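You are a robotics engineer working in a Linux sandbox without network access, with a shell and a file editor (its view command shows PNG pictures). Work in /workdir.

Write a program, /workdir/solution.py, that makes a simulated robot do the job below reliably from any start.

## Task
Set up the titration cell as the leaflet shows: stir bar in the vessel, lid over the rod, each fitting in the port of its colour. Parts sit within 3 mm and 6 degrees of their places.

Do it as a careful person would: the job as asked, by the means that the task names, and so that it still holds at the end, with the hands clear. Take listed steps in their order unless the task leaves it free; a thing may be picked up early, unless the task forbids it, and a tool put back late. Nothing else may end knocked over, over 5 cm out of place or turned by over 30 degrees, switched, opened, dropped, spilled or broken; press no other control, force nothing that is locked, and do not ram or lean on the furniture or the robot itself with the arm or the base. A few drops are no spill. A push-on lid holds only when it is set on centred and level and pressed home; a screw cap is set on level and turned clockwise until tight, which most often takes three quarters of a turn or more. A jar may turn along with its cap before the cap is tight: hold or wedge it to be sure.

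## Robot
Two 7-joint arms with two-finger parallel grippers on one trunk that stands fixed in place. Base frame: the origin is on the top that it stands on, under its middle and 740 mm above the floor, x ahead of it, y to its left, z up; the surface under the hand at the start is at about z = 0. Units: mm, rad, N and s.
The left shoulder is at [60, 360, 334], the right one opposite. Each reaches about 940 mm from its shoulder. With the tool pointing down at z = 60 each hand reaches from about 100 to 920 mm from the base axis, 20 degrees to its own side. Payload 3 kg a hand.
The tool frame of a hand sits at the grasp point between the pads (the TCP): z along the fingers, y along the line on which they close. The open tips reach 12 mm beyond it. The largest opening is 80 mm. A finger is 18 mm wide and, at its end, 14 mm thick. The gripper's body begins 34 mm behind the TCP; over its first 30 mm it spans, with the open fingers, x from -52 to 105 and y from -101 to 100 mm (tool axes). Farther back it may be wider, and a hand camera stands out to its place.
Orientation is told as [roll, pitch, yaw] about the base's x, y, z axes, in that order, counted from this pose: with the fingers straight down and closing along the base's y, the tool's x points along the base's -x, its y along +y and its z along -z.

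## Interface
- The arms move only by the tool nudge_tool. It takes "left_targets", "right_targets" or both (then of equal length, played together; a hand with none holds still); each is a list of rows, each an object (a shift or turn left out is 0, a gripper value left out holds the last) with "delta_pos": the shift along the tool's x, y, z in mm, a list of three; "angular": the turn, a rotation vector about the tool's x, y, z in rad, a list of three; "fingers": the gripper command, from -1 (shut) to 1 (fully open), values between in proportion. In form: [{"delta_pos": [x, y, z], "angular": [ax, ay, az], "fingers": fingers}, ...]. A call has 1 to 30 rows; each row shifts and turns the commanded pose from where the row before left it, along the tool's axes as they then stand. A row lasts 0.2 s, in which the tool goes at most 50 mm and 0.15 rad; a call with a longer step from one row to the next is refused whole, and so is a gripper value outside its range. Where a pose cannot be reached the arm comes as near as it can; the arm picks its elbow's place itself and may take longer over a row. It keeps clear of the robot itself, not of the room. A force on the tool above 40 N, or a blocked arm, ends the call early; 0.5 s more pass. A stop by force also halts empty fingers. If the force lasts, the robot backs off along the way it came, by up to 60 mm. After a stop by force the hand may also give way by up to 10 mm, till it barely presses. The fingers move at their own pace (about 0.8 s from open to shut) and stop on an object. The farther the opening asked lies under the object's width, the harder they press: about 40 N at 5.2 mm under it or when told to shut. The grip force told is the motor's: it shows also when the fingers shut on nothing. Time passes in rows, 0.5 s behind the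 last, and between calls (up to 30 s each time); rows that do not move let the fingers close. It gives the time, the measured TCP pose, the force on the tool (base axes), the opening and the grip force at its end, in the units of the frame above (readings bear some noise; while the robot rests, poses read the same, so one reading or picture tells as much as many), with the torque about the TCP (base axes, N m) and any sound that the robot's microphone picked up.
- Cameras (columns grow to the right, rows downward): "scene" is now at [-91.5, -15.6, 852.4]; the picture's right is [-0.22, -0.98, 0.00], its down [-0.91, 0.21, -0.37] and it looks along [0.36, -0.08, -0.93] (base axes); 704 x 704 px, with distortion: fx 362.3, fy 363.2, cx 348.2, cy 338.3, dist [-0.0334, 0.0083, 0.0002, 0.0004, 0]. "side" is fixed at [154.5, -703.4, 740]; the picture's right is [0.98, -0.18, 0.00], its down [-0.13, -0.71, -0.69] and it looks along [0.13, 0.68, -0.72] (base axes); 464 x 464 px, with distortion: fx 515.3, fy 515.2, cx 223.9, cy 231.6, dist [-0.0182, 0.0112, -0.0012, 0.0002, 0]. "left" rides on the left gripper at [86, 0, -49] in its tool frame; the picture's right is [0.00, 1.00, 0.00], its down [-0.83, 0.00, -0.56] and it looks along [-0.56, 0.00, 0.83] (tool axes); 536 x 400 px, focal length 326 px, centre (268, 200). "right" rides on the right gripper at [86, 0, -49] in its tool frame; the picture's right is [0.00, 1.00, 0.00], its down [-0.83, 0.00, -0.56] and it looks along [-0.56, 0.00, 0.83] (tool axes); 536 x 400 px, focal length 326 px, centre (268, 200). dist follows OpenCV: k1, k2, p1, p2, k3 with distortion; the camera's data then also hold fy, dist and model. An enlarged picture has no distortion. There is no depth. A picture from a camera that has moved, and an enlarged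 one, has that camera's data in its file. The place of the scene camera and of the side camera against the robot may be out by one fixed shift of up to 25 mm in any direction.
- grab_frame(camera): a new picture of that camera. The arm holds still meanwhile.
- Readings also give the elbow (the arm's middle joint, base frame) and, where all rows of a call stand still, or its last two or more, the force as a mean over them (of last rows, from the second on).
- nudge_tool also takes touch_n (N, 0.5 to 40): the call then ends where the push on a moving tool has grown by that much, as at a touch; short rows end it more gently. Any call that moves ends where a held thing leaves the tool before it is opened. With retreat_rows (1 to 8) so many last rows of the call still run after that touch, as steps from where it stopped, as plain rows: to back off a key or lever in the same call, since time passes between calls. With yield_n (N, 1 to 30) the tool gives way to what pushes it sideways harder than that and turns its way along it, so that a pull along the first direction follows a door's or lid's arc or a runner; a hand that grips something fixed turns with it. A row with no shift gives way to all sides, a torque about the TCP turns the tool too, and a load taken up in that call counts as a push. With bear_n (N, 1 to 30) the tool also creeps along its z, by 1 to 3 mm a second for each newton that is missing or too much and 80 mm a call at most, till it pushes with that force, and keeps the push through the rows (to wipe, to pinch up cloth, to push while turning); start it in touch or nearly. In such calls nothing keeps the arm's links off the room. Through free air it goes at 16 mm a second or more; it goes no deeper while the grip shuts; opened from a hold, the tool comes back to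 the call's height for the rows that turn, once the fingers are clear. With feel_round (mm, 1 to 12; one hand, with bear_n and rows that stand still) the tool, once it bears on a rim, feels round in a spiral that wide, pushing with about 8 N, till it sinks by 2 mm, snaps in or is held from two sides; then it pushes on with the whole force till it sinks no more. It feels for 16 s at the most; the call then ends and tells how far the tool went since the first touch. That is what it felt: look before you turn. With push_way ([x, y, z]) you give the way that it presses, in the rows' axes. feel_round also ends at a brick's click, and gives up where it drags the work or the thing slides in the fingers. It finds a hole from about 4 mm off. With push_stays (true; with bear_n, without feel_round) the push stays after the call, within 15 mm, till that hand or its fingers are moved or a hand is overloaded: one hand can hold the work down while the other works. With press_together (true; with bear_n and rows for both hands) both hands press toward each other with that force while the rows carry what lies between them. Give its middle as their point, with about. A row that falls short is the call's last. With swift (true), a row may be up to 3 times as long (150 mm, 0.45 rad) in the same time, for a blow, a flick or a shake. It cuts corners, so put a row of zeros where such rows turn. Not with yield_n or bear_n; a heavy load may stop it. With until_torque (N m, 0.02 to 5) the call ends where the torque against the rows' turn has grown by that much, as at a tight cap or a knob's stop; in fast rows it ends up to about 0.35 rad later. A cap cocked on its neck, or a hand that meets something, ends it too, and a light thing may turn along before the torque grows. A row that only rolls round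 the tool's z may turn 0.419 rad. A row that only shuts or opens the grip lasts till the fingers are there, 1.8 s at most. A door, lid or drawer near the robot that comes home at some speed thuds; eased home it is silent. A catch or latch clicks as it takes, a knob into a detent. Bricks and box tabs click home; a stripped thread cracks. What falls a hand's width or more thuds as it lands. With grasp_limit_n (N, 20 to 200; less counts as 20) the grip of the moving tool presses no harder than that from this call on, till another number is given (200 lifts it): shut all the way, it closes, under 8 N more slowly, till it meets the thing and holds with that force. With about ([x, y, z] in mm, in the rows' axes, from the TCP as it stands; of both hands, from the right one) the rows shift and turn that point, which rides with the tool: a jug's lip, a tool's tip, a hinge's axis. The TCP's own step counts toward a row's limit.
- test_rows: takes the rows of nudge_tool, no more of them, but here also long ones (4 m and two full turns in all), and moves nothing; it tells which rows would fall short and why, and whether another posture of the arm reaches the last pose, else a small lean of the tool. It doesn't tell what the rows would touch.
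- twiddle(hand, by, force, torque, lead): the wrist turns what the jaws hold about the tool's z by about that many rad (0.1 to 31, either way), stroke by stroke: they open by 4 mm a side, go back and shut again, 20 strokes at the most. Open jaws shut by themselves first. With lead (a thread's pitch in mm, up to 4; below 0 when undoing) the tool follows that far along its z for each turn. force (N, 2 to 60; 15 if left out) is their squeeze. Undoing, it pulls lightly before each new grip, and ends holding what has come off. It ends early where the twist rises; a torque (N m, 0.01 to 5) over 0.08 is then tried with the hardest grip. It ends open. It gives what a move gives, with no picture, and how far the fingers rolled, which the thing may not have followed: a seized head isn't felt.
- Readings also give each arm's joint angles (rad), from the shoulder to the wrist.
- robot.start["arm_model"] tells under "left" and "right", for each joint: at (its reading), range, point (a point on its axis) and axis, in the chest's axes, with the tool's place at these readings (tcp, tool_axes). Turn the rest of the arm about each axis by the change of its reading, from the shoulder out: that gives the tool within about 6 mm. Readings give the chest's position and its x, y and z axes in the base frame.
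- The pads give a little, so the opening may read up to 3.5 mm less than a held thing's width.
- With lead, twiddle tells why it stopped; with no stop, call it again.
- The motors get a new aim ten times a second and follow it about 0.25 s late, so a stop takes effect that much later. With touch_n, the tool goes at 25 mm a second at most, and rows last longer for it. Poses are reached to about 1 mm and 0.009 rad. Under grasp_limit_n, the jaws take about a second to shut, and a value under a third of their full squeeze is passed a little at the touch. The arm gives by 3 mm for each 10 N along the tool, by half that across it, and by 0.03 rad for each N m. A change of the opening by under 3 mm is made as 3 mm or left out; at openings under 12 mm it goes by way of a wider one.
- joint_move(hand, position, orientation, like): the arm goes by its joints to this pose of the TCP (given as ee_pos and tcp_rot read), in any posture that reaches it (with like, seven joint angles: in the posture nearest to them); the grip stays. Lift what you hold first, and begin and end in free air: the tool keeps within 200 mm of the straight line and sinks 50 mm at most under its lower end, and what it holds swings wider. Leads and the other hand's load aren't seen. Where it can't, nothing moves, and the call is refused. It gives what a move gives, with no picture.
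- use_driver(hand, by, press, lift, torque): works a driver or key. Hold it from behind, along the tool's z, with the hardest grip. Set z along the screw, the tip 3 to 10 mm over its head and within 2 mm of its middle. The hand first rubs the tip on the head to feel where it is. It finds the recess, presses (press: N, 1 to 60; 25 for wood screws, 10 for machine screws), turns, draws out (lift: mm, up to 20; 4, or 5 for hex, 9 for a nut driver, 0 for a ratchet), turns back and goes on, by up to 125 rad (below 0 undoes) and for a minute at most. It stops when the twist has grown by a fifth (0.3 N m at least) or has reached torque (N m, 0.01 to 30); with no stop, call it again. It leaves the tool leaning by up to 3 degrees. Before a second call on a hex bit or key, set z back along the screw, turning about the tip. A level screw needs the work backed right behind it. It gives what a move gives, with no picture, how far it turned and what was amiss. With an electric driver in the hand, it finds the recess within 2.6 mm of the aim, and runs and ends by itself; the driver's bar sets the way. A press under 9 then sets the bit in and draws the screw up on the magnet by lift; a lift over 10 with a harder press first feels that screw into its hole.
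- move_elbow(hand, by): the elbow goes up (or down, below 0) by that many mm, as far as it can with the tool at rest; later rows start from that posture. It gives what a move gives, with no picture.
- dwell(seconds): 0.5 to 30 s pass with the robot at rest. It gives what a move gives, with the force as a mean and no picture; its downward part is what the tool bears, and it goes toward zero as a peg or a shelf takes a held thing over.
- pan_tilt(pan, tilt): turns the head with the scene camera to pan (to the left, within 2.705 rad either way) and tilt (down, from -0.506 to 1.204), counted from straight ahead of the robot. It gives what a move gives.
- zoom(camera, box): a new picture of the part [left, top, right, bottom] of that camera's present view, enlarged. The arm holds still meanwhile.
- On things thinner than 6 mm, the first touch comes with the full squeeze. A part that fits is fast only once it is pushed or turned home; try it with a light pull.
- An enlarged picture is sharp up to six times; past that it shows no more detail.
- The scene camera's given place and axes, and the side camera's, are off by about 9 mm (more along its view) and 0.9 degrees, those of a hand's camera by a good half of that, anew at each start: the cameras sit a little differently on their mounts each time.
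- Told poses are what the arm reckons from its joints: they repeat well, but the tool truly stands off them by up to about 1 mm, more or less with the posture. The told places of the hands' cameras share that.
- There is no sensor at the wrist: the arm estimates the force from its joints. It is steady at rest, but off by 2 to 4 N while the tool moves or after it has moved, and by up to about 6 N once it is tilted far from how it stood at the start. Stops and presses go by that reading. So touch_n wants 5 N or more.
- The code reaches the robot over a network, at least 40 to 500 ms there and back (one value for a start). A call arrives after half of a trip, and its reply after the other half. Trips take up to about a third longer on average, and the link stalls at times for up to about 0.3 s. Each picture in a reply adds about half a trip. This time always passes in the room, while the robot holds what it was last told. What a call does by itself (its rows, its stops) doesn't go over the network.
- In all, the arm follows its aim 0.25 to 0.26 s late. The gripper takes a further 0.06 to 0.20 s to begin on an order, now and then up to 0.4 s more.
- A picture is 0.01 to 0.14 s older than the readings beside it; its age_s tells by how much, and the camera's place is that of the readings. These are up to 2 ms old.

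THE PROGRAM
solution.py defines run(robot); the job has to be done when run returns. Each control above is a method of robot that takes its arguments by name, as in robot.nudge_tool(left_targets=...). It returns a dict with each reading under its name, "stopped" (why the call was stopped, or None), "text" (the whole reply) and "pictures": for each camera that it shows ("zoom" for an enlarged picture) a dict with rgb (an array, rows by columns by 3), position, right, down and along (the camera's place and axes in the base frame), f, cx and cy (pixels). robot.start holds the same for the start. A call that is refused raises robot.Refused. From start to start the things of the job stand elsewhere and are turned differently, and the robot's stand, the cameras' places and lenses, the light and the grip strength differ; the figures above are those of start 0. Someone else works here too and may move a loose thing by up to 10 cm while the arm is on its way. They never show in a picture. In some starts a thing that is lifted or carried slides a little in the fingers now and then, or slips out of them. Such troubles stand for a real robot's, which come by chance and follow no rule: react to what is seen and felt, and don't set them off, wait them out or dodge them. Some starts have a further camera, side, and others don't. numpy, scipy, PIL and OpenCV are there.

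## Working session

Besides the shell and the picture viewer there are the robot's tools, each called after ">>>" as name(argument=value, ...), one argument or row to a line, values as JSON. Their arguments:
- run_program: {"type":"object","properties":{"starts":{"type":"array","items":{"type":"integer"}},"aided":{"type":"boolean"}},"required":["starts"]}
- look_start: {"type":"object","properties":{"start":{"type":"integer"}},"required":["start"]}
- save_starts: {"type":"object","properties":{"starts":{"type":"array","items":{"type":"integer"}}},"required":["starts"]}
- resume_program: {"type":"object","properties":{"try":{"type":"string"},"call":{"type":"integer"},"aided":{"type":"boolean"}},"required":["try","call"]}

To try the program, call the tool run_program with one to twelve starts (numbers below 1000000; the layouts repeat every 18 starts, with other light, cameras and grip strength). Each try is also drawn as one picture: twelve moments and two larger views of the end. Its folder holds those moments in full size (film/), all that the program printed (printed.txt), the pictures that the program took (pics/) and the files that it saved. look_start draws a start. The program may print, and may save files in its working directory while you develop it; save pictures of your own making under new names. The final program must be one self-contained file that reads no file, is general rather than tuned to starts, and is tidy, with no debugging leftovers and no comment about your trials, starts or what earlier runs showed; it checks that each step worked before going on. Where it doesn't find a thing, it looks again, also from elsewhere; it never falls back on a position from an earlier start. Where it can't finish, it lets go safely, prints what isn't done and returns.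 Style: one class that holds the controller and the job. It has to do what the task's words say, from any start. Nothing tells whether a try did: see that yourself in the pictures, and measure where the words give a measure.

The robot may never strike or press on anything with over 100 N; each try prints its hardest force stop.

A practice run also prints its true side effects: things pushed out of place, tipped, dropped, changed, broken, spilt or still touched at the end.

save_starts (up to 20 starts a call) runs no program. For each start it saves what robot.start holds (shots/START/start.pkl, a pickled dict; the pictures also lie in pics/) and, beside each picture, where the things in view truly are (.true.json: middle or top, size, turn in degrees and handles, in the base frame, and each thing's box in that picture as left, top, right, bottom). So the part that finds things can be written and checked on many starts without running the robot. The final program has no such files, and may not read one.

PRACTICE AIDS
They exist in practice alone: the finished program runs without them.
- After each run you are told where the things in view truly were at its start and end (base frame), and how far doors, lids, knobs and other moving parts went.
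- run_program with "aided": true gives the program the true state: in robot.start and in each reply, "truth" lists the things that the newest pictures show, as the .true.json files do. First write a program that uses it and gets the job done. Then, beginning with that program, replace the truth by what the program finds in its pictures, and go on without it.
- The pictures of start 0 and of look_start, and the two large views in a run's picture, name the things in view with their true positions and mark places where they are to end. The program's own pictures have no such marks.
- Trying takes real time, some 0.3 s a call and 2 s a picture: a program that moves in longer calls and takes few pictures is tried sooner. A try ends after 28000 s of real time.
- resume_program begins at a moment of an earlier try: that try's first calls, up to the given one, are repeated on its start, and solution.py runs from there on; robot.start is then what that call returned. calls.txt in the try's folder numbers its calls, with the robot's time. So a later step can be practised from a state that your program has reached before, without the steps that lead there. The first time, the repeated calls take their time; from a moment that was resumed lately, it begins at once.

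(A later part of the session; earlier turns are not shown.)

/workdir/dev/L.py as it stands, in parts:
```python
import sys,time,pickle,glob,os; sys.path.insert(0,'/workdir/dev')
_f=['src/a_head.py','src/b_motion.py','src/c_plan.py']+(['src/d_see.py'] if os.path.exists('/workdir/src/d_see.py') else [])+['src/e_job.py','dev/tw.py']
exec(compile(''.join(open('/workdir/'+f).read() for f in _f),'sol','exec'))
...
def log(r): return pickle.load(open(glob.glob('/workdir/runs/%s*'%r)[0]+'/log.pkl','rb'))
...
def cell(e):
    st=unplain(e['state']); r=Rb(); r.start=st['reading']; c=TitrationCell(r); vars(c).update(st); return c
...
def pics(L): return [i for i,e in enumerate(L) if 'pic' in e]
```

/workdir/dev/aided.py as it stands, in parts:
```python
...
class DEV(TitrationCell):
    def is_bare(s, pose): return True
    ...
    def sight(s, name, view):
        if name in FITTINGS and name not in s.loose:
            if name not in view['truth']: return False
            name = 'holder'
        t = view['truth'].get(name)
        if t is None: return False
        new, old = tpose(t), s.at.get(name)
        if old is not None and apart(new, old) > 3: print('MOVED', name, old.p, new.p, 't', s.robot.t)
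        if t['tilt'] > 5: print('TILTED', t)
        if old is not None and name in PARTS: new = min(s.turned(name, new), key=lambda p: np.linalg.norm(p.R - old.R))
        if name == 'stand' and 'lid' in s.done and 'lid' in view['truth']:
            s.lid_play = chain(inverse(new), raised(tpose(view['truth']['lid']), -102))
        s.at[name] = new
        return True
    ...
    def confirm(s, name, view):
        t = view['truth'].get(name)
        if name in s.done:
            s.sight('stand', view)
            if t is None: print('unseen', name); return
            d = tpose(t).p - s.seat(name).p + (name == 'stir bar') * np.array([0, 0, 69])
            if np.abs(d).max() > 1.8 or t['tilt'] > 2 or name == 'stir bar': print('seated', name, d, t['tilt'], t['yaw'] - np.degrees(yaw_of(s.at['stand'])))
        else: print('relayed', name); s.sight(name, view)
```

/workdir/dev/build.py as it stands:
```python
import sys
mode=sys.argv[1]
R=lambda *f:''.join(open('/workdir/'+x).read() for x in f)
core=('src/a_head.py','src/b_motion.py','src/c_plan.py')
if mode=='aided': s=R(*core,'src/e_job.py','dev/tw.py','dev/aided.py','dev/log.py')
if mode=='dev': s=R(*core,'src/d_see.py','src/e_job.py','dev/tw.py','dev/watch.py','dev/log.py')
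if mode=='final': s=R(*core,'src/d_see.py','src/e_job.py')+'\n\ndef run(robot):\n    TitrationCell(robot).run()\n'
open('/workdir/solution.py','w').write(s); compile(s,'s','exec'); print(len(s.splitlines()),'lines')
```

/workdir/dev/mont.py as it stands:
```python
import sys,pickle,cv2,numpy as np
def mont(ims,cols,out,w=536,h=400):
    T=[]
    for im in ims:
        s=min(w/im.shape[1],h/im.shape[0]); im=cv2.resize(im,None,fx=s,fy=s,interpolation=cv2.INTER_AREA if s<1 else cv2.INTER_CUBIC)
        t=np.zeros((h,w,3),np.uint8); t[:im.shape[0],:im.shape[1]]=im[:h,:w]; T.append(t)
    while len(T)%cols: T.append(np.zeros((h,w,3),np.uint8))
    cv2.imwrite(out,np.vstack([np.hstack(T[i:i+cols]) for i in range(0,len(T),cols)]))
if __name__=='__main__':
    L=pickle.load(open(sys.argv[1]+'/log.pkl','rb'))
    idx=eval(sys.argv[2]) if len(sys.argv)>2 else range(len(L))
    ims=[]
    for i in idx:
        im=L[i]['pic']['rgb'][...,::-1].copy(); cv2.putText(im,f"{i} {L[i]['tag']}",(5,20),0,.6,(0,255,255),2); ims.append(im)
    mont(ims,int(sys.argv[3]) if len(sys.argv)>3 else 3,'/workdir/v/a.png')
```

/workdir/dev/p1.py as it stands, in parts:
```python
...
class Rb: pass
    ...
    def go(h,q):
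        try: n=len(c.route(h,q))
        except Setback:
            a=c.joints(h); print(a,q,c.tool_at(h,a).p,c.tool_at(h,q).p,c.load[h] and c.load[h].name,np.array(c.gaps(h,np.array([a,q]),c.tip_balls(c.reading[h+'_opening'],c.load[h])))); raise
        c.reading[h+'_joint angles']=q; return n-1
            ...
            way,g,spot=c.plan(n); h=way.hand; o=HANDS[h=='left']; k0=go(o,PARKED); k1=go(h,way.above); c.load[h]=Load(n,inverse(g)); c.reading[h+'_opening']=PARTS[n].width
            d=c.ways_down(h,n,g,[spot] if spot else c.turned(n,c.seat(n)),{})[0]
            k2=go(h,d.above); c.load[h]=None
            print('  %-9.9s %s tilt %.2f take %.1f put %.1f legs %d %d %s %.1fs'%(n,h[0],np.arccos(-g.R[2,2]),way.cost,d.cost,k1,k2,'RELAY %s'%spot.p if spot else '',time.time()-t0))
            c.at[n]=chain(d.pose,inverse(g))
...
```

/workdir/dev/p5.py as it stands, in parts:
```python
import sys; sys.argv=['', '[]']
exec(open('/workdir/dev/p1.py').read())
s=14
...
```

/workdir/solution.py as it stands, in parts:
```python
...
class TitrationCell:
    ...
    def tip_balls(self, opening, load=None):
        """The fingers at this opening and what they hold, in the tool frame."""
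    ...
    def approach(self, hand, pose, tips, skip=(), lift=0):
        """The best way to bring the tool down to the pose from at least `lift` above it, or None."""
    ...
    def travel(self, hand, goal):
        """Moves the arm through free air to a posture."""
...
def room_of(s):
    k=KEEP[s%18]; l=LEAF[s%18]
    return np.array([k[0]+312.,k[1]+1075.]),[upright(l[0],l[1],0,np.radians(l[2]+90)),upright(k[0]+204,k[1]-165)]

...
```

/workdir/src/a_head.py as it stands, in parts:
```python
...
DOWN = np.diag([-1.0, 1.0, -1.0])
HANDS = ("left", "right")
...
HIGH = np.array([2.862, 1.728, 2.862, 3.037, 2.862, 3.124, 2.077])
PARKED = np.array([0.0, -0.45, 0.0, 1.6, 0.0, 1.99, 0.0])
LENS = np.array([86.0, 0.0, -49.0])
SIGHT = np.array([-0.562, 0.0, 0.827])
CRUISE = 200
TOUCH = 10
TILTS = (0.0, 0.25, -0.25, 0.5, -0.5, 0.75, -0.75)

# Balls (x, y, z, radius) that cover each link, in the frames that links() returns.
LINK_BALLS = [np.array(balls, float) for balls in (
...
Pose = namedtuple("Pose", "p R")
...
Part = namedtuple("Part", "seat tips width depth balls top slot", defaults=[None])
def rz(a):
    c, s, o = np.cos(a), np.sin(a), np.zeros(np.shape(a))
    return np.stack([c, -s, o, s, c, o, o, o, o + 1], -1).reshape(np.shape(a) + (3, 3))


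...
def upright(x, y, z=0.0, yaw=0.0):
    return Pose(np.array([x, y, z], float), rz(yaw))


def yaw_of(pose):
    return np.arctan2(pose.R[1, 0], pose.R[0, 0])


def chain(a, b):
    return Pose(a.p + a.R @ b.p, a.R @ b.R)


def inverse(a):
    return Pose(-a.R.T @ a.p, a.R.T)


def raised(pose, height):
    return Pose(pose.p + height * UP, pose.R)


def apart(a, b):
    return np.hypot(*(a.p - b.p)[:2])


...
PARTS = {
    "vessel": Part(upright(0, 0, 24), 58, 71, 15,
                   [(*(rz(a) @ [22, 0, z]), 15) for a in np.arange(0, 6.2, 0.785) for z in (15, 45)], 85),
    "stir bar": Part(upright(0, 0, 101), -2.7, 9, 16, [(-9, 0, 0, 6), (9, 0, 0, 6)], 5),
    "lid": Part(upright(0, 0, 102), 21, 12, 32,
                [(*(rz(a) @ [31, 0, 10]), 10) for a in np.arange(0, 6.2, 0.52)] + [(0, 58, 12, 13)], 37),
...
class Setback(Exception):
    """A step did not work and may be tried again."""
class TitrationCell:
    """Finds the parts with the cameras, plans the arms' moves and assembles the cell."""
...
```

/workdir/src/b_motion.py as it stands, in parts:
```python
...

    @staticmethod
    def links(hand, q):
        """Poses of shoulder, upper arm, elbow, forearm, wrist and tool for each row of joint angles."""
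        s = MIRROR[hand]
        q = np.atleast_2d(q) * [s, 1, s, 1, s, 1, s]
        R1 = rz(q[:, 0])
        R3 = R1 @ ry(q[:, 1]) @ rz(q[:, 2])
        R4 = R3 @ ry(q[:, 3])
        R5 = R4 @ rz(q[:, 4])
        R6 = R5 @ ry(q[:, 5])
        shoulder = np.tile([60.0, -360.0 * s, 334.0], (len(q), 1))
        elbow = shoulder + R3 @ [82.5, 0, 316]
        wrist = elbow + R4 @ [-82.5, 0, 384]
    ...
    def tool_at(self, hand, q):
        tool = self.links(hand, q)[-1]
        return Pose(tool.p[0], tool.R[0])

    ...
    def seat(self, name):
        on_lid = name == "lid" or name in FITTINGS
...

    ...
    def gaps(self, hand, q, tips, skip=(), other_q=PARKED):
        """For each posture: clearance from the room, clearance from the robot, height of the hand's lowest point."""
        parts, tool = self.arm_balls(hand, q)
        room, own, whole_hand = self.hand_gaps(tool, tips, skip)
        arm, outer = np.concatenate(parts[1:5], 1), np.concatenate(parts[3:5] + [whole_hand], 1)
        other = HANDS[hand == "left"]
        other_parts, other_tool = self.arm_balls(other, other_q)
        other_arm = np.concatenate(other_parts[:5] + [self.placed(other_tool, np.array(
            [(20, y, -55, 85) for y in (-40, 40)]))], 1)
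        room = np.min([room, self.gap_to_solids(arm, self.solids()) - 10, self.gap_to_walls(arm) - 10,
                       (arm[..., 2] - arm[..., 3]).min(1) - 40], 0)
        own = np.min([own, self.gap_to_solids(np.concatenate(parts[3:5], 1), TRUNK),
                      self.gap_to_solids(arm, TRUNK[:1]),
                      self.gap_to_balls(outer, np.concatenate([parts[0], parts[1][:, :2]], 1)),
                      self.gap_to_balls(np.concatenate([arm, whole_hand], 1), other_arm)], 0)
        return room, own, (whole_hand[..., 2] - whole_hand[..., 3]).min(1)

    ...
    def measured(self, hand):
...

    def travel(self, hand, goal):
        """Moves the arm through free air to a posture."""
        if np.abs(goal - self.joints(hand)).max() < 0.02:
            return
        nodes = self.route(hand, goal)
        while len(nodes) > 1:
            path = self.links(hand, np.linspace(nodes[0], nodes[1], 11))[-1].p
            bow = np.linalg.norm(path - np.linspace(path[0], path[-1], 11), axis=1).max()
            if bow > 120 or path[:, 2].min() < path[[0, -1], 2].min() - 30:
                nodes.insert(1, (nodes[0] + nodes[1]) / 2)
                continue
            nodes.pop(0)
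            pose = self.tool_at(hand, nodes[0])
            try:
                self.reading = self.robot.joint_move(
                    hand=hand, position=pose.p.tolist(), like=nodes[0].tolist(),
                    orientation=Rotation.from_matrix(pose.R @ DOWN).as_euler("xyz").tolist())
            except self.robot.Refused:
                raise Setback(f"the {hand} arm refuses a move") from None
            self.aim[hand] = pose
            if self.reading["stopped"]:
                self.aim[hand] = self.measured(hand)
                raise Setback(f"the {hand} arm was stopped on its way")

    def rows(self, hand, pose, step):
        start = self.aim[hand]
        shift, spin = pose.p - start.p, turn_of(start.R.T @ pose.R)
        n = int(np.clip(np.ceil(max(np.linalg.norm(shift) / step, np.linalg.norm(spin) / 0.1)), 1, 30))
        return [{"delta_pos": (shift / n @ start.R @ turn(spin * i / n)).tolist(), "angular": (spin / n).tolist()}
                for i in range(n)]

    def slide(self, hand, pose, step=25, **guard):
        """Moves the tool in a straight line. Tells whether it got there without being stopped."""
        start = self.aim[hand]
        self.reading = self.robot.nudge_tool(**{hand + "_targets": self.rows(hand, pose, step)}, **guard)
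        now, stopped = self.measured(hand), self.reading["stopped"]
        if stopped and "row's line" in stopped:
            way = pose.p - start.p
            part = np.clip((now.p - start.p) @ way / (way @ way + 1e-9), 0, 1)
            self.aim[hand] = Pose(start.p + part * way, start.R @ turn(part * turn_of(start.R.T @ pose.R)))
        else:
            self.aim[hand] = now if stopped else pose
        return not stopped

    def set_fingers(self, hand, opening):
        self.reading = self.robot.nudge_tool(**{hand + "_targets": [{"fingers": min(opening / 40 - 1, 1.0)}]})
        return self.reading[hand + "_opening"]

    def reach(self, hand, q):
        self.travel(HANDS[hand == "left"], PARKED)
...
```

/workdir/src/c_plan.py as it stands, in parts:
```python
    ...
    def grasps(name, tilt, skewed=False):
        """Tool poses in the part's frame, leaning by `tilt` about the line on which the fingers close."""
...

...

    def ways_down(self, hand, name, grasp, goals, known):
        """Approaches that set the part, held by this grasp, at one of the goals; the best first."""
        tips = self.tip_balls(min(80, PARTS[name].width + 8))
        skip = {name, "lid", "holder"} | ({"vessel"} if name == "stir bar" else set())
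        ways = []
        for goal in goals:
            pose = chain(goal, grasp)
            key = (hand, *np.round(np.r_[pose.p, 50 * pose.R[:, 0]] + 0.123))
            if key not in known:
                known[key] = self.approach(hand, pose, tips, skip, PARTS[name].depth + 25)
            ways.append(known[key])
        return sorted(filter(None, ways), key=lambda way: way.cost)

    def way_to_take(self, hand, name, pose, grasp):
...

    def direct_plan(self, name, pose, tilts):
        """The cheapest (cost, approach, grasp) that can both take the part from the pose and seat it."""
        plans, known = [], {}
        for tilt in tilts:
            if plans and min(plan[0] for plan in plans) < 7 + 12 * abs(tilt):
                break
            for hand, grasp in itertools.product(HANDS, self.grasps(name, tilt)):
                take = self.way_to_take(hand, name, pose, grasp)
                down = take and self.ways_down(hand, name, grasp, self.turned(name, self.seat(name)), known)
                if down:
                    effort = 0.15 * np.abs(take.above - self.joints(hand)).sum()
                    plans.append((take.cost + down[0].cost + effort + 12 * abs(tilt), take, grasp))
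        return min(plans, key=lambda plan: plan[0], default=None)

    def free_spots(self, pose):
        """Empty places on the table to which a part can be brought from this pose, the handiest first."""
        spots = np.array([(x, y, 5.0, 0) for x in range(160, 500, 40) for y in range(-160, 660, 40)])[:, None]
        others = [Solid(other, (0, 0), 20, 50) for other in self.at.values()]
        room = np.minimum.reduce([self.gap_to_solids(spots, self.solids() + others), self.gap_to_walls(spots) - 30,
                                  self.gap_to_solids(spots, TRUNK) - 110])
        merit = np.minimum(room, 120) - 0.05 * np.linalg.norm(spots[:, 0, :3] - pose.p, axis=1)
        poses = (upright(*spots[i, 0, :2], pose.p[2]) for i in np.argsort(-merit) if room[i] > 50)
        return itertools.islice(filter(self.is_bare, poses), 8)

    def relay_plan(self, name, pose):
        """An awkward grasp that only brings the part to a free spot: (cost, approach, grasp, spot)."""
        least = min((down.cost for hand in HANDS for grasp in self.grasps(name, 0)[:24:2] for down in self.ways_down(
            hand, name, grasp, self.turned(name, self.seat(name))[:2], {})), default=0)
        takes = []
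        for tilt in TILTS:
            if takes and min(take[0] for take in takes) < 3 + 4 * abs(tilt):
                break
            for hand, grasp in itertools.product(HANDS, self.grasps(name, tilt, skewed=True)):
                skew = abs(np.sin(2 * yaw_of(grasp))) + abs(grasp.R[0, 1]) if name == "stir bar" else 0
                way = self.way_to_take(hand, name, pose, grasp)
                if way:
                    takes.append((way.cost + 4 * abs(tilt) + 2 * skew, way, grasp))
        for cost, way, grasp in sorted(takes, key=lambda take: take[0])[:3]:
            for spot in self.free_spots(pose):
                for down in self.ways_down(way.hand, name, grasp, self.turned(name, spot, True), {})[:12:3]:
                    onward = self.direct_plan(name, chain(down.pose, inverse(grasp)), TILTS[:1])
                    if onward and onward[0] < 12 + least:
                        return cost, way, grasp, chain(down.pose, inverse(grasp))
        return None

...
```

>>> run_program(
  starts=[0,18],
  aided=true,
)

```text
start 0: the program ran to its end; ended at 683 s after 485 calls; force stops 0; side effects: none; picture: runs/014_start0/film.png
truly, at the start (base frame, mm): cell stand middle [249.0, -35.0, 70.0], turned -105.0 degrees; titration vessel middle [397.0, 10.0, 43.0], turned 157.0 degrees; long stir bar middle [457.0, 176.0, 5.0], turned -99.0 degrees; cell lid middle [146.0, 184.0, 19.0], turned -161.0 degrees; electrode sleeve middle [214.0, -216.0, 98.0], turned -69.0 degrees; glass electrode middle [270.0, -366.0, 79.0], turned -69.0 degrees; dosing tip middle [242.0, -291.0, 81.0], turned -69.0 degrees; temperature probe middle [256.0, -328.0, 83.0], turned -69.0 degrees; drying tube middle [285.0, -403.0, 117.0], turned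 -69.0 degrees; port stopper middle [228.0, -253.0, 107.0], turned -69.0 degrees; leaflet middle [580.0, -74.0, 133.0], turned -87.0 degrees; keeper disc middle [418.0, -525.0, 12.0], turned -90.0 degrees; fitting holder middle [249.0, -310.0, 49.0], turned -69.0 degrees; slotted carrier middle [273.0, -525.0, 18.0], turned -90.0 degrees; leaflet middle [622.0, -690.0, 133.0], turned -90.0 degrees; basket foot middle [278.0, -690.0, 74.0], turned -90.0 degrees
truly, at the end (base frame, mm): cell stand middle [249.0, -35.0, 70.0], turned -105.0 degrees; titration vessel middle [397.0, 10.0, 43.0], turned 157.0 degrees; long stir bar middle [380.0, 300.0, 5.0], turned 173.0 degrees; cell lid middle [146.0, 184.0, 19.0], turned -161.0 degrees; electrode sleeve middle [214.0, -216.0, 98.0], turned -69.0 degrees; glass electrode middle [270.0, -366.0, 79.0], turned -69.0 degrees; dosing tip middle [242.0, -291.0, 81.0], turned -69.0 degrees; temperature probe middle [256.0, -328.0, 83.0], turned -69.0 degrees; drying tube middle [285.0, -403.0, 117.0], turned -69.0 degrees; port stopper middle [228.0, -253.0, 107.0], turned -69.0 degrees; leaflet middle [580.0, -74.0, 133.0], turned -87.0 degrees
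across 110 14.3 15 200 8.7 0,0/0/0 0,0/0/0 0,0/0/0 1,0/0/0 1,0/0/0 0,0/0/0 0,0/1/0 0,0/0/0 -1,1/0/0 0,0/0/0
across 110 14.3 40 200 8.7 1,0/-1/0 -0,1/0/0 0,1/0/0 0,0/0/0 -0,1/0/0 -1,1/0/0 0,0/0/0 0,0/0/0 0,1/1/0 0,0/0/0
across 110 13.2 15 20 9.0 0,0/0/0 0,0/0/0 -1,0/0/0 0,0/-1/0 0,0/1/0 0,0/0/0 0,16/-1/180 -0,1/0/180 0,0/0/180 0,0/-1/180
across 84 14.3 15 200 8.7 -0,1/0/180 1,2/0/180 1,-0/0/180 0,0/-1/180 0,0/0/180 0,0/0/180 0,0/0/180 1,0/0/180 -1,0/0/180 0,0/-1/180
ends 124 14.3 36 200 28.7 0,-1/0/180 -1,-0/0/180 0,0/0/180 -11,0/0/180 0,0/-1/180 0,0/0/180 0,0/0/180 1,0/1/180 0,1/0/180 1,9/0/90
ends 124 14.3 36 20 29.1 0,0/0/90 1,-9/10/180 0,1/0/180 0,0/0/180 0,0/0/180 0,0/0/180 -0,1/0/180 0,0/-1/180 -1,0/0/180 0,0/0/180

start 18: the program ran to its end; ended at 711 s after 485 calls; force stops 1, the hardest at 40 N; side effects: none; picture: runs/014_start18/film.png
truly, at the start (base frame, mm): cell stand middle [249.0, -35.0, 70.0], turned -105.0 degrees; titration vessel middle [397.0, 10.0, 43.0], turned 157.0 degrees; long stir bar middle [457.0, 176.0, 5.0], turned -99.0 degrees; cell lid middle [146.0, 184.0, 19.0], turned -161.0 degrees; electrode sleeve middle [214.0, -216.0, 98.0], turned -69.0 degrees; glass electrode middle [270.0, -366.0, 79.0], turned -69.0 degrees; dosing tip middle [242.0, -291.0, 81.0], turned -69.0 degrees; temperature probe middle [256.0, -328.0, 83.0], turned -69.0 degrees; drying tube middle [285.0, -403.0, 117.0], turned -69.0 degrees; port stopper middle [228.0, -253.0, 107.0], turned -69.0 degrees; leaflet middle [580.0, -74.0, 133.0], turned -87.0 degrees; fitting holder middle [249.0, -310.0, 49.0], turned -69.0 degrees; keeper disc middle [418.0, -525.0, 12.0], turned -90.0 degrees; slotted carrier middle [273.0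, -525.0, 18.0], turned -90.0 degrees; leaflet middle [622.0, -690.0, 133.0], turned -90.0 degrees; basket foot middle [278.0, -690.0, 74.0], turned -90.0 degrees
truly, at the end (base frame, mm): cell stand middle [249.0, -35.0, 70.0], turned -105.0 degrees; titration vessel middle [397.0, 10.0, 43.0], turned 157.0 degrees; long stir bar middle [380.0, 300.0, 5.0], turned -87.0 degrees; cell lid middle [146.0, 184.0, 19.0], turned -161.0 degrees; electrode sleeve middle [214.0, -216.0, 98.0], turned -69.0 degrees; glass electrode middle [270.0, -366.0, 79.0], turned -69.0 degrees; dosing tip middle [242.0, -291.0, 81.0], turned -69.0 degrees; temperature probe middle [256.0, -328.0, 83.0], turned -69.0 degrees; drying tube middle [285.0, -403.0, 117.0], turned -69.0 degrees; port stopper middle [228.0, -253.0, 107.0], turned -69.0 degrees; leaflet middle [580.0, -74.0, 133.0], turned -87.0 degrees
across 110 14.3 15 200 8.7 1,0/0/0 0,0/1/0 -0,-1/0/0 0,0/0/0 0,0/0/0 -4,-14/9/135 -1,-0/0/135 -5,1/-3/135 0,0/0/135 -0,2/0/135
across 110 14.3 40 200 8.7 1,0/0/135 -0,1/-1/135 -2,1/0/135 0,-1/0/135 0,-1/1/135 0,0/0/135 2,-6/-5/180 0,0/1/180 0,0/0/180 0,0/0/180
across 110 13.2 15 20 9.0 0,0/0/180 -1,61/0/135 0,0/0/135 0,0/0/135 0,0/0/135 0,0/0/135 0,0/0/135 0,0/0/135 -28,-3/13/45 0,0/0/45
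across 84 14.3 15 200 0.0 0,0/0/90 0,0/0/90 0,0/0/90 0,0/0/90 0,0/0/90 0,0/0/90 0,0/0/90 0,0/0/90 0,0/0/90 0,0/0/90
ends 124 14.3 36 200 0.0 0,0/0/90 0,0/0/90 0,0/0/90 0,0/0/90 0,0/0/90 0,0/0/90 0,0/0/90 0,0/0/90 0,0/0/90 0,0/0/90
ends 124 14.3 36 20 0.0 0,0/0/90 0,0/0/90 0,0/0/90 0,0/0/90 0,0/0/90 0,0/0/90 0,0/0/90 0,0/0/90 0,0/0/90 0,0/0/90
```

```bash
cd /workdir && ls -la --time-style=full-iso runs/014_start0/calls.txt runs/014_start18/calls.txt && grep -n "stop" runs/014_start18/calls.txt | head -3; sed -n 236,246p runs/014_start18/calls.txt; cat > dev/k1.py <<'E'
from L import *
L=log('013_start0'); c=cell(L[3])
for q in ([0,-.45,0,1.6,0,1.99,0],[0,-.55,0,1.4,0,1.95,0],[0,-.5,0,1.35,0,1.9,0],[0,-.45,0,1.45,0,1.75,0],[0,-.4,0,1.3,0,1.9,0],[0,-.3,0,1.2,0,1.9,0]):
    t=c.tool_at('left',np.array(q)); lens=t.p+t.R@LENS; d=t.R@SIGHT; a=np.arctan2(d[0],-d[2])
    print(q,t.p,lens,np.degrees(a),[round(lens[0]+lens[2]*np.tan(a+k)) for k in(-.55,0,.3)])
E
cd dev && python3 k1.py
```

```text
-rw-r--r-- 1 agent agent 10671 1970-01-01 00:00:00.000000000 +0000 runs/014_start0/calls.txt
-rw-r--r-- 1 agent agent 10664 1970-01-01 00:00:00.000000000 +0000 runs/014_start18/calls.txt
236 296.0 s nudge_tool
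237 297.6 s dwell
238 298.7 s nudge_tool
239 300.0 s nudge_tool
240 301.2 s nudge_tool
241 303.1 s nudge_tool
242 304.1 s nudge_tool
243 305.7 s nudge_tool
244 306.8 s nudge_tool
245 308.4 s dwell
246 309.4 s nudge_tool
[0, -0.45, 0, 1.6, 0, 1.99, 0] [401.97 360.   679.73] [315.89 360.   728.59] 34.28989594138203 [351, 813, 1231]
[0, -0.55, 0, 1.4, 0, 1.95, 0] [351.47 360.   796.37] [254.02 360.   813.73] 53.77046097583003 [587, 1365, 2612]
[0, -0.5, 0, 1.35, 0, 1.9, 0] [375.29 360.   808.54] [277.1  360.   821.01] 56.635249951484134 [662, 1524, 3107]
[0, -0.45, 0, 1.45, 0, 1.75, 0] [435.73 360.   773.58] [337.54 360.   786.05] 56.635249951484134 [706, 1531, 3047]
[0, -0.4, 0, 1.3, 0, 1.9, 0] [414.7  360.   794.94] [317.26 360.   812.3 ] 53.77046097583002 [650, 1426, 2671]
[0, -0.3, 0, 1.2, 0, 1.9, 0] [447.2  360.   798.03] [349.76 360.   815.39] 53.77046097583003 [683, 1463, 2712]
```

```bash
cd /workdir/dev && cat > k1.py <<'E'
from L import *
L=log('013_start0'); c=cell(L[3])
for q in ([0,-.3,0,1.3,0,2.4,0],[0,-.25,0,1.25,0,2.4,0],[0,-.2,0,1.15,0,2.45,0],[0,-.3,0,1.2,0,2.45,0]):
    t=c.tool_at('left',np.array(q)); lens=t.p+t.R@LENS; d=t.R@SIGHT; a=np.arctan2(d[0],-d[2])
    print(q,t.p,lens,np.degrees(a),[round(lens[0]+lens[2]*np.tan(a+k)) for k in(-.55,0,.3)])
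E
python3 k1.py; cd ..; python3 - <<'E'
a=open('src/a_head.py').read()
a=a.replace("PARKED = np.array([0.0, -0.45, 0.0, 1.6, 0.0, 1.99, 0.0])","PARKED = np.array([0.0, -0.3, 0.0, 1.2, 0.0, 2.45, 0.0])")
a=a.replace('"stir bar": Part(upright(0, 0, 101), -2.7, 9, 16,','"stir bar": Part(upright(0, 0, 33), -2.7, 9, 16,')
a=a.replace("TOUCH = 10\n","TOUCH = 10\n# Heights above its seat from which the stir bar can be let go: with the hand beside the rod, or over it.\nDROPS = (40, 68)\n")
open('src/a_head.py','w').write(a)
b=open('src/b_motion.py').read()
b=b.replace("[(20, y, -55, 85) for y in (-40, 40)]","[(20, y, -55, 120) for y in (-40, 40)]")
old=b[b.index("            nodes.pop(0)\n"):b.index("    def rows(")]
new='''            leg = np.linspace(nodes.pop(0), nodes[0], 7)
            pose = self.tool_at(hand, nodes[0])
            try:
                self.reading = self.robot.joint_move(
                    hand=hand, position=pose.p.tolist(), like=nodes[0].tolist(),
                    orientation=Rotation.from_matrix(pose.R @ DOWN).as_euler("xyz").tolist())
                arrived = not self.reading["stopped"]
                self.aim[hand] = pose if arrived else self.measured(hand)
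            except self.robot.Refused:
                arrived = all(self.slide(hand, self.tool_at(hand, q)) for q in leg[1:])
            if not arrived:
                raise Setback(f"the {hand} arm was stopped on its way")

'''
b=b.replace(old,new)
b=b.replace('''        return not stopped

    def set_fingers''','''        return not stopped and np.linalg.norm(now.p - pose.p) < 5

    def set_fingers''')
b=b.replace('''min(opening / 40 - 1, 1.0)}]})
''','''min(opening / 40 - 1, 1.0)}]})
        if self.reading["stopped"]:
            self.aim[hand] = self.measured(hand)
''')
open('src/b_motion.py','w').write(b)
c=open('src/c_plan.py').read()
old=c[c.index("        least = min("):c.index("        takes = []")]
c=c.replace(old,'').replace("onward[0] < 12 + least","onward[0] < 14")
old=c[c.index("    @staticmethod\n    def turned"):c.index("    def ways_down")]
new='''    @staticmethod
    def turned(pose, count=24):
        return [Pose(pose.p, pose.R @ rz(2 * np.pi * i / count)) for i in range(count)]

    def goals(self, name):
        """The poses in which the part may be let go."""
        if name == "stir bar":
            low, high = (self.turned(raised(self.seat(name), drop)) for drop in DROPS)
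            return [low[i] if 3 <= i % 12 <= 9 else high[i] for i in range(24)]
        return self.turned(self.seat(name), 1 if name == "lid" else 24)

'''
c=c.replace(old,new).replace("self.turned(name, self.seat(name))","self.goals(name)").replace("self.turned(name, spot, True)","self.turned(spot)")
open('src/c_plan.py','w').write(c)
e=open('src/e_job.py').read()
e=e.replace("self.turned(name, self.seat(name))","self.goals(name)")
open('src/e_job.py','w').write(e)
d=open('dev/aided.py').read()
d=d.replace("if old is not None and name in PARTS: new = min(s.turned(name, new),","if old is not None and name in PARTS: new = min(s.turned(new, {'lid': 1, 'stir bar': 2}.get(name, 360)),").replace(" + (name == 'stir bar') * np.array([0, 0, 69])","")
open('dev/aided.py','w').write(d)
p=open('dev/p1.py').read().replace("c.turned(n,c.seat(n))","c.goals(n)").replace("'RELAY %s'%spot.p if spot else ''","'RELAY %s'%spot.p if spot else 'z %.0f'%d.pose.p[2]")
open('dev/p1.py','w').write(p)
E
grep -n "skip = " src/c_plan.py; (python3 dev/p1.py 'range(0,9)' > /tmp/p1a.txt 2>&1 &  python3 dev/p1.py 'range(9,18)' > /tmp/p1b.txt 2>&1; wait); cat /tmp/p1a.txt /tmp/p1b.txt | grep -E "start|stir|FAIL|Error|no free|RELAY"
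```

```text
[0, -0.3, 0, 1.3, 0, 2.4, 0] [356.16 360.   714.55] [285.54 360.   783.9 ] 19.392993267980625 [117, 561, 867]
[0, -0.25, 0, 1.25, 0, 2.4, 0] [372.49 360.   714.87] [301.86 360.   784.22] 19.39299326798063 [133, 578, 884]
[0, -0.2, 0, 1.15, 0, 2.45, 0] [374.62 360.   727.95] [304.  360.  797.3] 19.392993267980625 [133, 585, 896]
[0, -0.3, 0, 1.2, 0, 2.45, 0] [338.21 360.   742.86] [264.21 360.   808.59] 22.25778224363474 [132, 595, 929]
33:        skip = {name, "lid", "holder"} | ({"vessel"} if name == "stir bar" else set())
start 0 [730. 550.] stand [236.93 -31.76]
  stir bar  l tilt 0.00 take 1.1 put 0.0 legs 2 1 RELAY [440. 320.   5.] 1.8s
  stir bar  l tilt 0.00 take 0.0 put 1.2 legs 1 1 z 110 2.9s
start 1 [730. 850.] stand [391.29 318.44]
  stir bar  l tilt 0.00 take 0.0 put 1.8 legs 1 2 z 82 0.9s
start 2 [730. 550.] stand [324.05  71.35]
  stir bar  r tilt 0.00 take 0.4 put 1.2 legs 1 1 z 110 1.2s
start 3 [730. 650.] stand [394.92 -49.58]
  stir bar  r tilt 0.00 take 5.1 put 1.2 legs 1 1 z 110 1.2s
start 4 [730. 950.] stand [418.6  217.38]
  stir bar  l tilt 0.00 take 2.5 put 1.2 legs 2 1 z 82 1.1s
start 5 [730. 550.] stand [418.29  -9.36]
  stir bar  r tilt 0.00 take 0.1 put 1.2 legs 1 1 z 110 0.7s
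start 6 [730. 650.] stand [304.89 133.35]
  stir bar  r tilt 0.00 take 0.1 put 1.2 legs 1 1 z 110 0.7s
start 7 [680. 600.] stand [306.69  59.57]
  stir bar  l tilt 0.00 take 0.4 put 1.2 legs 1 2 z 82 1.3s
start 8 [730. 650.] stand [367.62  47.74]
  stir bar  r tilt 0.25 take 0.2 put 0.0 legs 1 1 RELAY [ 400. -160.    5.] 2.1s
  stir bar  r tilt 0.00 take 0.0 put 1.2 legs 1 1 z 110 3.1s
start 9 [730. 950.] stand [403.84 372.16]
  stir bar  l tilt 0.00 take 0.4 put 1.6 legs 1 1 z 82 0.9s
start 10 [730. 650.] stand [230.06 159.93]
  stir bar  l tilt 0.25 take 0.1 put 0.0 legs 1 1 RELAY [400. 280.   5.] 2.4s
  stir bar  r tilt 0.00 take 0.1 put 1.2 legs 1 1 z 110 3.6s
start 11 [730. 650.] stand [234.77  59.4 ]
  stir bar  l tilt 0.00 take 0.0 put 0.0 legs 1 1 RELAY [440. 520.   5.] 1.2s
  stir bar  l tilt 0.00 take 0.0 put 1.6 legs 1 1 z 82 1.9s
start 12 [730. 750.] stand [400.48   5.14]
  stir bar  l tilt 0.00 take 0.5 put 0.0 legs 1 1 RELAY [480. 560.   5.] 1.0s
  stir bar  l tilt 0.00 take 0.0 put 1.2 legs 1 2 z 110 2.0s
start 13 [730. 600.] stand [416.  -23.5]
  stir bar  l tilt 0.00 take 0.5 put 0.0 legs 1 1 RELAY [400. 200.   5.] 1.5s
  stir bar  l tilt 0.00 take 0.7 put 1.2 legs 1 1 z 110 2.6s
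start 14 [730. 750.] stand [164.42 206.03]
   stir bar FAIL no arm can take the stir bar
start 15 [730. 850.] stand [403.89 188.65]
  stir bar  l tilt 0.00 take 0.1 put 1.2 legs 1 1 z 82 0.7s
start 16 [680. 600.] stand [266.48 177.41]
  stir bar  r tilt 0.25 take 1.5 put 0.1 legs 2 2 RELAY [440. 280.   5.] 11.5s
  stir bar  r tilt 0.00 take 0.1 put 1.2 legs 1 1 z 110 12.5s
start 17 [730. 650.] stand [200.93  68.94]
  stir bar  r tilt 0.25 take 0.1 put 0.1 legs 1 1 RELAY [400. 360.   5.] 2.0s
  stir bar  l tilt 0.00 take 0.3 put 2.1 legs 1 1 z 82 3.1s
```

```bash
cd /workdir && sed -i 's/-2.7, 9, 16,/-2.7, 9, 40,/' src/a_head.py && cat > dev/k2.py <<'E'
from L import *
L=log('013_start14'); c=cell(L[pics(L)[-1]]); c.load=dict.fromkeys(HANDS); c.done=['vessel']
n='stir bar'
for h in HANDS:
  for tilt in (0,.25,-.25):
    g=c.grasps(n,tilt)[0]
    print(h,tilt,[(round(w.cost,1),round(w.pose.p[2]),round(np.degrees(yaw_of(chain(inverse(c.at['stand']),chain(w.pose,inverse(g))))))) for w in c.ways_down(h,n,g,c.goals(n),{})])
for tilt in TILTS:
    print(tilt,[(h[0],i,round(w.cost,1)) for h in HANDS for i,g in enumerate(c.grasps(n,tilt,True)) if (w:=c.way_to_take(h,n,c.at[n],g))])
print([s.p for s in c.free_spots(c.at[n])] if setattr(c,'is_bare',lambda s:True) is None else 0)
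E
cd dev; python3 k2.py
```

```text
left 0 []
left 0.25 []
left -0.25 []
right 0 [(np.float64(2.1), 82, -120), (np.float64(2.6), 82, -75), (np.float64(2.6), 82, -105), (np.float64(4.2), 82, -135), (np.float64(4.7), 82, -60), (np.float64(10.8), 82, 120), (np.float64(16.4), 82, 135), (np.float64(19.3), 82, -45), (np.float64(20.2), 110, 150), (np.float64(21.9), 110, -165), (np.float64(23.3), 110, 165)]
right 0.25 [(np.float64(10.8), 112, 15)]
right -0.25 [(np.float64(10.8), 112, -165)]
0.0 [('l', 9, np.float64(5.1)), ('l', 15, np.float64(1.0)), ('l', 16, np.float64(0.1)), ('l', 17, np.float64(0.0)), ('l', 18, np.float64(0.2)), ('l', 19, np.float64(0.2)), ('l', 20, np.float64(0.1)), ('l', 21, np.float64(5.0))]
0.25 [('l', 2, np.float64(4.4)), ('l', 3, np.float64(2.4)), ('l', 9, np.float64(6.9)), ('l', 16, np.float64(1.1)), ('l', 17, np.float64(2.6)), ('l', 20, np.float64(6.6))]
-0.25 [('l', 14, np.float64(4.4)), ('l', 15, np.float64(1.8)), ('l', 16, np.float64(0.1)), ('l', 17, np.float64(0.1)), ('l', 18, np.float64(1.9)), ('l', 19, np.float64(0.3)), ('l', 20, np.float64(2.6)), ('l', 21, np.float64(2.6))]
0.5 [('l', 2, np.float64(0.7)), ('l', 3, np.float64(0.4)), ('l', 4, np.float64(1.3)), ('l', 5, np.float64(1.7)), ('l', 6, np.float64(2.2)), ('l', 7, np.float64(2.1)), ('l', 8, np.float64(3.2)), ('l', 9, np.float64(1.9)), ('l', 10, np.float64(1.9)), ('r', 8, np.float64(1.4)), ('r', 9, np.float64(0.8)), ('r', 10, np.float64(1.2))]
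-0.5 [('l', 14, np.float64(2.9)), ('l', 15, np.float64(2.9)), ('l', 16, np.float64(2.9)), ('l', 17, np.float64(3.7)), ('l', 18, np.float64(4.7)), ('l', 19, np.float64(4.5))]
0.75 [('l', 1, np.float64(1.2)), ('l', 2, np.float64(0.7)), ('l', 3, np.float64(0.8)), ('l', 4, np.float64(2.7)), ('l', 5, np.float64(2.1)), ('l', 6, np.float64(2.8)), ('l', 8, np.float64(5.1)), ('l', 9, np.float64(2.0)), ('l', 10, np.float64(2.0)), ('r', 8, np.float64(1.4)), ('r', 9, np.float64(0.6)), ('r', 10, np.float64(1.0))]
-0.75 []
[array([480., 520.,   5.]), array([440., 520.,   5.]), array([480., 560.,   5.]), array([440., 560.,   5.]), array([400., 560.,   5.]), array([360., 560.,   5.]), array([480., 600.,   5.]), array([440., 600.,   5.])]
```

```bash
cd /workdir && python3 - <<'E'
c=open('src/c_plan.py').read()
old=c[c.index("        merit = np.minimum(room, 120)"):c.index("    def relay_plan")]
new='''        merit = np.minimum(room, 90) - 0.1 * np.linalg.norm(spots[:, 0, :3] - self.at["stand"].p, axis=1)
        chosen = []
        for i in np.argsort(-merit):
            spot = upright(*spots[i, 0, :2], pose.p[2])
            if room[i] > 45 and all(apart(spot, other) > 70 for other in chosen) and self.is_bare(spot):
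                chosen.append(spot)
        return chosen[:8]

'''
c=c.replace(old,new)
c=c.replace('''            low, high = (self.turned(raised(self.seat(name), drop)) for drop in DROPS)
            return [low[i] if 3 <= i % 12 <= 9 else high[i] for i in range(24)]
''','''            return self.turned(raised(self.seat(name), DROP))
''')
open('src/c_plan.py','w').write(c)
a=open('src/a_head.py').read()
a=a.replace("# Heights above its seat from which the stir bar can be let go: with the hand beside the rod, or over it.\nDROPS = (40, 68)\n","DROP = 40\n")
open('src/a_head.py','w').write(a)
E
(python3 dev/p1.py 'range(0,9)' > /tmp/p1a.txt 2>&1 &  python3 dev/p1.py 'range(9,18)' > /tmp/p1b.txt 2>&1; wait); cat /tmp/p1a.txt /tmp/p1b.txt | grep -E "start|stir|FAIL|Error|no free|RELAY" | cut -c1-100
cat > dev/drop.py <<'E'

job_run = run
def run(robot):
    if not any(t['name']=='cell stand' and t['centre'][:2]==[249.,-35.] for t in robot.start['truth']): return job_run(robot)
    c=TitrationCell(robot); h='left'
    for k in HANDS: c.travel(k,PARKED)
    c.walls,c.leaflets=room_of(0)
    def bar(): return [t for t in c.reading['truth'] if 'stir' in t['name']][0]
    c.travel(h,c.approach(h,Pose(np.array([440,230,200.]),rz(-1.7)@DOWN),c.tip_balls(80)).q); c.reading['truth']=robot.grab_frame(camera=h)['truth']
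    spot=np.array([380,300,0.]); out={}
    for i in range(72):
        z=(110,82,82)[i%3]
        t=bar(); yaw=np.radians(t['yaw']); yaw=(yaw+1.7+np.pi/2)%np.pi-np.pi/2-1.7
        P=Pose(np.array([*t['centre'][:2],14.6]),rz(yaw)@DOWN)
        c.slide(h,raised(P,25),45); c.slide(h,P,14); w=c.set_fingers(h,0)
        Q=Pose(spot+[0,0,z-28],rz(-1.7+0.1*(i%4))@DOWN); c.slide(h,Q,20)
        a=bar(); c.set_fingers(h,15); c.set_fingers(h,24); b=bar()
        d=rz(-np.radians(a['yaw']))@(np.array(b['centre'])-a['centre']); e=(b['yaw']-a['yaw']+90)%180-90
        out.setdefault(z,[]).append('!' if w<6 else '.' if np.hypot(*d[:2])<2.3 and abs(e)<4 else '(%.0f,%.0f/%d)'%(d[0],d[1],e))
    for z in out: print(z,''.join(out[z]))
E
python3 dev/build.py aided; cat dev/drop.py >> solution.py
```

```text
start 0 [730. 550.] stand [236.93 -31.76]
  stir bar  l tilt 0.00 take 1.1 put 0.4 legs 2 1 RELAY [280. 120.   5.] 1.5s
  stir bar  r tilt 0.00 take 0.1 put 1.4 legs 1 1 z 82 2.1s
start 1 [730. 850.] stand [391.29 318.44]
  stir bar  l tilt 0.00 take 0.0 put 1.8 legs 1 2 z 82 0.6s
start 2 [730. 550.] stand [324.05  71.35]
  stir bar  r tilt 0.00 take 0.4 put 1.2 legs 1 1 z 82 0.6s
start 3 [730. 650.] stand [394.92 -49.58]
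  stir bar  r tilt 0.00 take 5.1 put 1.2 legs 1 1 z 82 0.5s
start 4 [730. 950.] stand [418.6  217.38]
  stir bar  l tilt 0.00 take 0.4 put 0.4 legs 1 1 RELAY [360.  80.   5.] 1.5s
  stir bar  l tilt 0.00 take 0.5 put 1.2 legs 1 1 z 82 2.2s
start 5 [730. 550.] stand [418.29  -9.36]
  stir bar  r tilt 0.00 take 0.1 put 1.2 legs 1 1 z 82 0.5s
start 6 [730. 650.] stand [304.89 133.35]
  stir bar  r tilt 0.00 take 0.1 put 1.2 legs 1 1 z 82 0.4s
start 7 [680. 600.] stand [306.69  59.57]
  stir bar  l tilt 0.00 take 0.4 put 1.2 legs 1 2 z 82 0.8s
start 8 [730. 650.] stand [367.62  47.74]
  stir bar  r tilt 0.25 take 0.2 put 0.1 legs 1 1 RELAY [ 360. -120.    5.] 1.5s
  stir bar  r tilt 0.00 take 0.4 put 1.2 legs 1 1 z 82 2.2s
start 9 [730. 950.] stand [403.84 372.16]
  stir bar  l tilt 0.00 take 0.4 put 1.6 legs 1 1 z 82 0.5s
start 10 [730. 650.] stand [230.06 159.93]
  stir bar  l tilt 0.25 take 0.1 put 0.0 legs 1 1 RELAY [360.  80.   5.] 2.0s
  stir bar  r tilt 0.00 take 0.0 put 1.2 legs 1 1 z 82 2.7s
start 11 [730. 650.] stand [234.77  59.4 ]
  stir bar  l tilt 0.00 take 0.0 put 0.3 legs 1 1 RELAY [400.  80.   5.] 1.2s
  stir bar  l tilt 0.00 take 0.8 put 1.6 legs 1 1 z 82 1.9s
start 12 [730. 750.] stand [400.48   5.14]
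  stir bar  l tilt 0.00 take 0.5 put 0.5 legs 1 1 RELAY [280. 120.   5.] 1.0s
  stir bar  r tilt 0.00 take 0.1 put 1.2 legs 1 1 z 82 1.4s
start 13 [730. 600.] stand [416.  -23.5]
  stir bar  l tilt 0.00 take 0.5 put 0.2 legs 1 1 RELAY [ 400. -160.    5.] 1.1s
  stir bar  l tilt 0.00 take 3.9 put 1.2 legs 1 1 z 82 1.7s
start 14 [730. 750.] stand [164.42 206.03]
  stir bar  l tilt 0.00 take 0.2 put 0.1 legs 1 1 RELAY [360. 160.   5.] 1.0s
  stir bar  r tilt 0.00 take 0.1 put 2.1 legs 1 1 z 82 1.6s
start 15 [730. 850.] stand [403.89 188.65]
  stir bar  l tilt 0.00 take 0.1 put 1.2 legs 1 1 z 82 0.4s
start 16 [680. 600.] stand [266.48 177.41]
  stir bar  r tilt 0.25 take 1.5 put 0.1 legs 2 2 RELAY [400. 280.   5.] 13.2s
  stir bar  r tilt 0.00 take 0.1 put 1.2 legs 1 1 z 82 14.0s
start 17 [730. 650.] stand [200.93  68.94]
  stir bar  r tilt 0.25 take 0.1 put 1.4 legs 1 1 RELAY [ 240. -120.    5.] 1.7s
  stir bar  l tilt 0.00 take 0.1 put 2.1 legs 1 1 z 82 2.2s
836 lines
```

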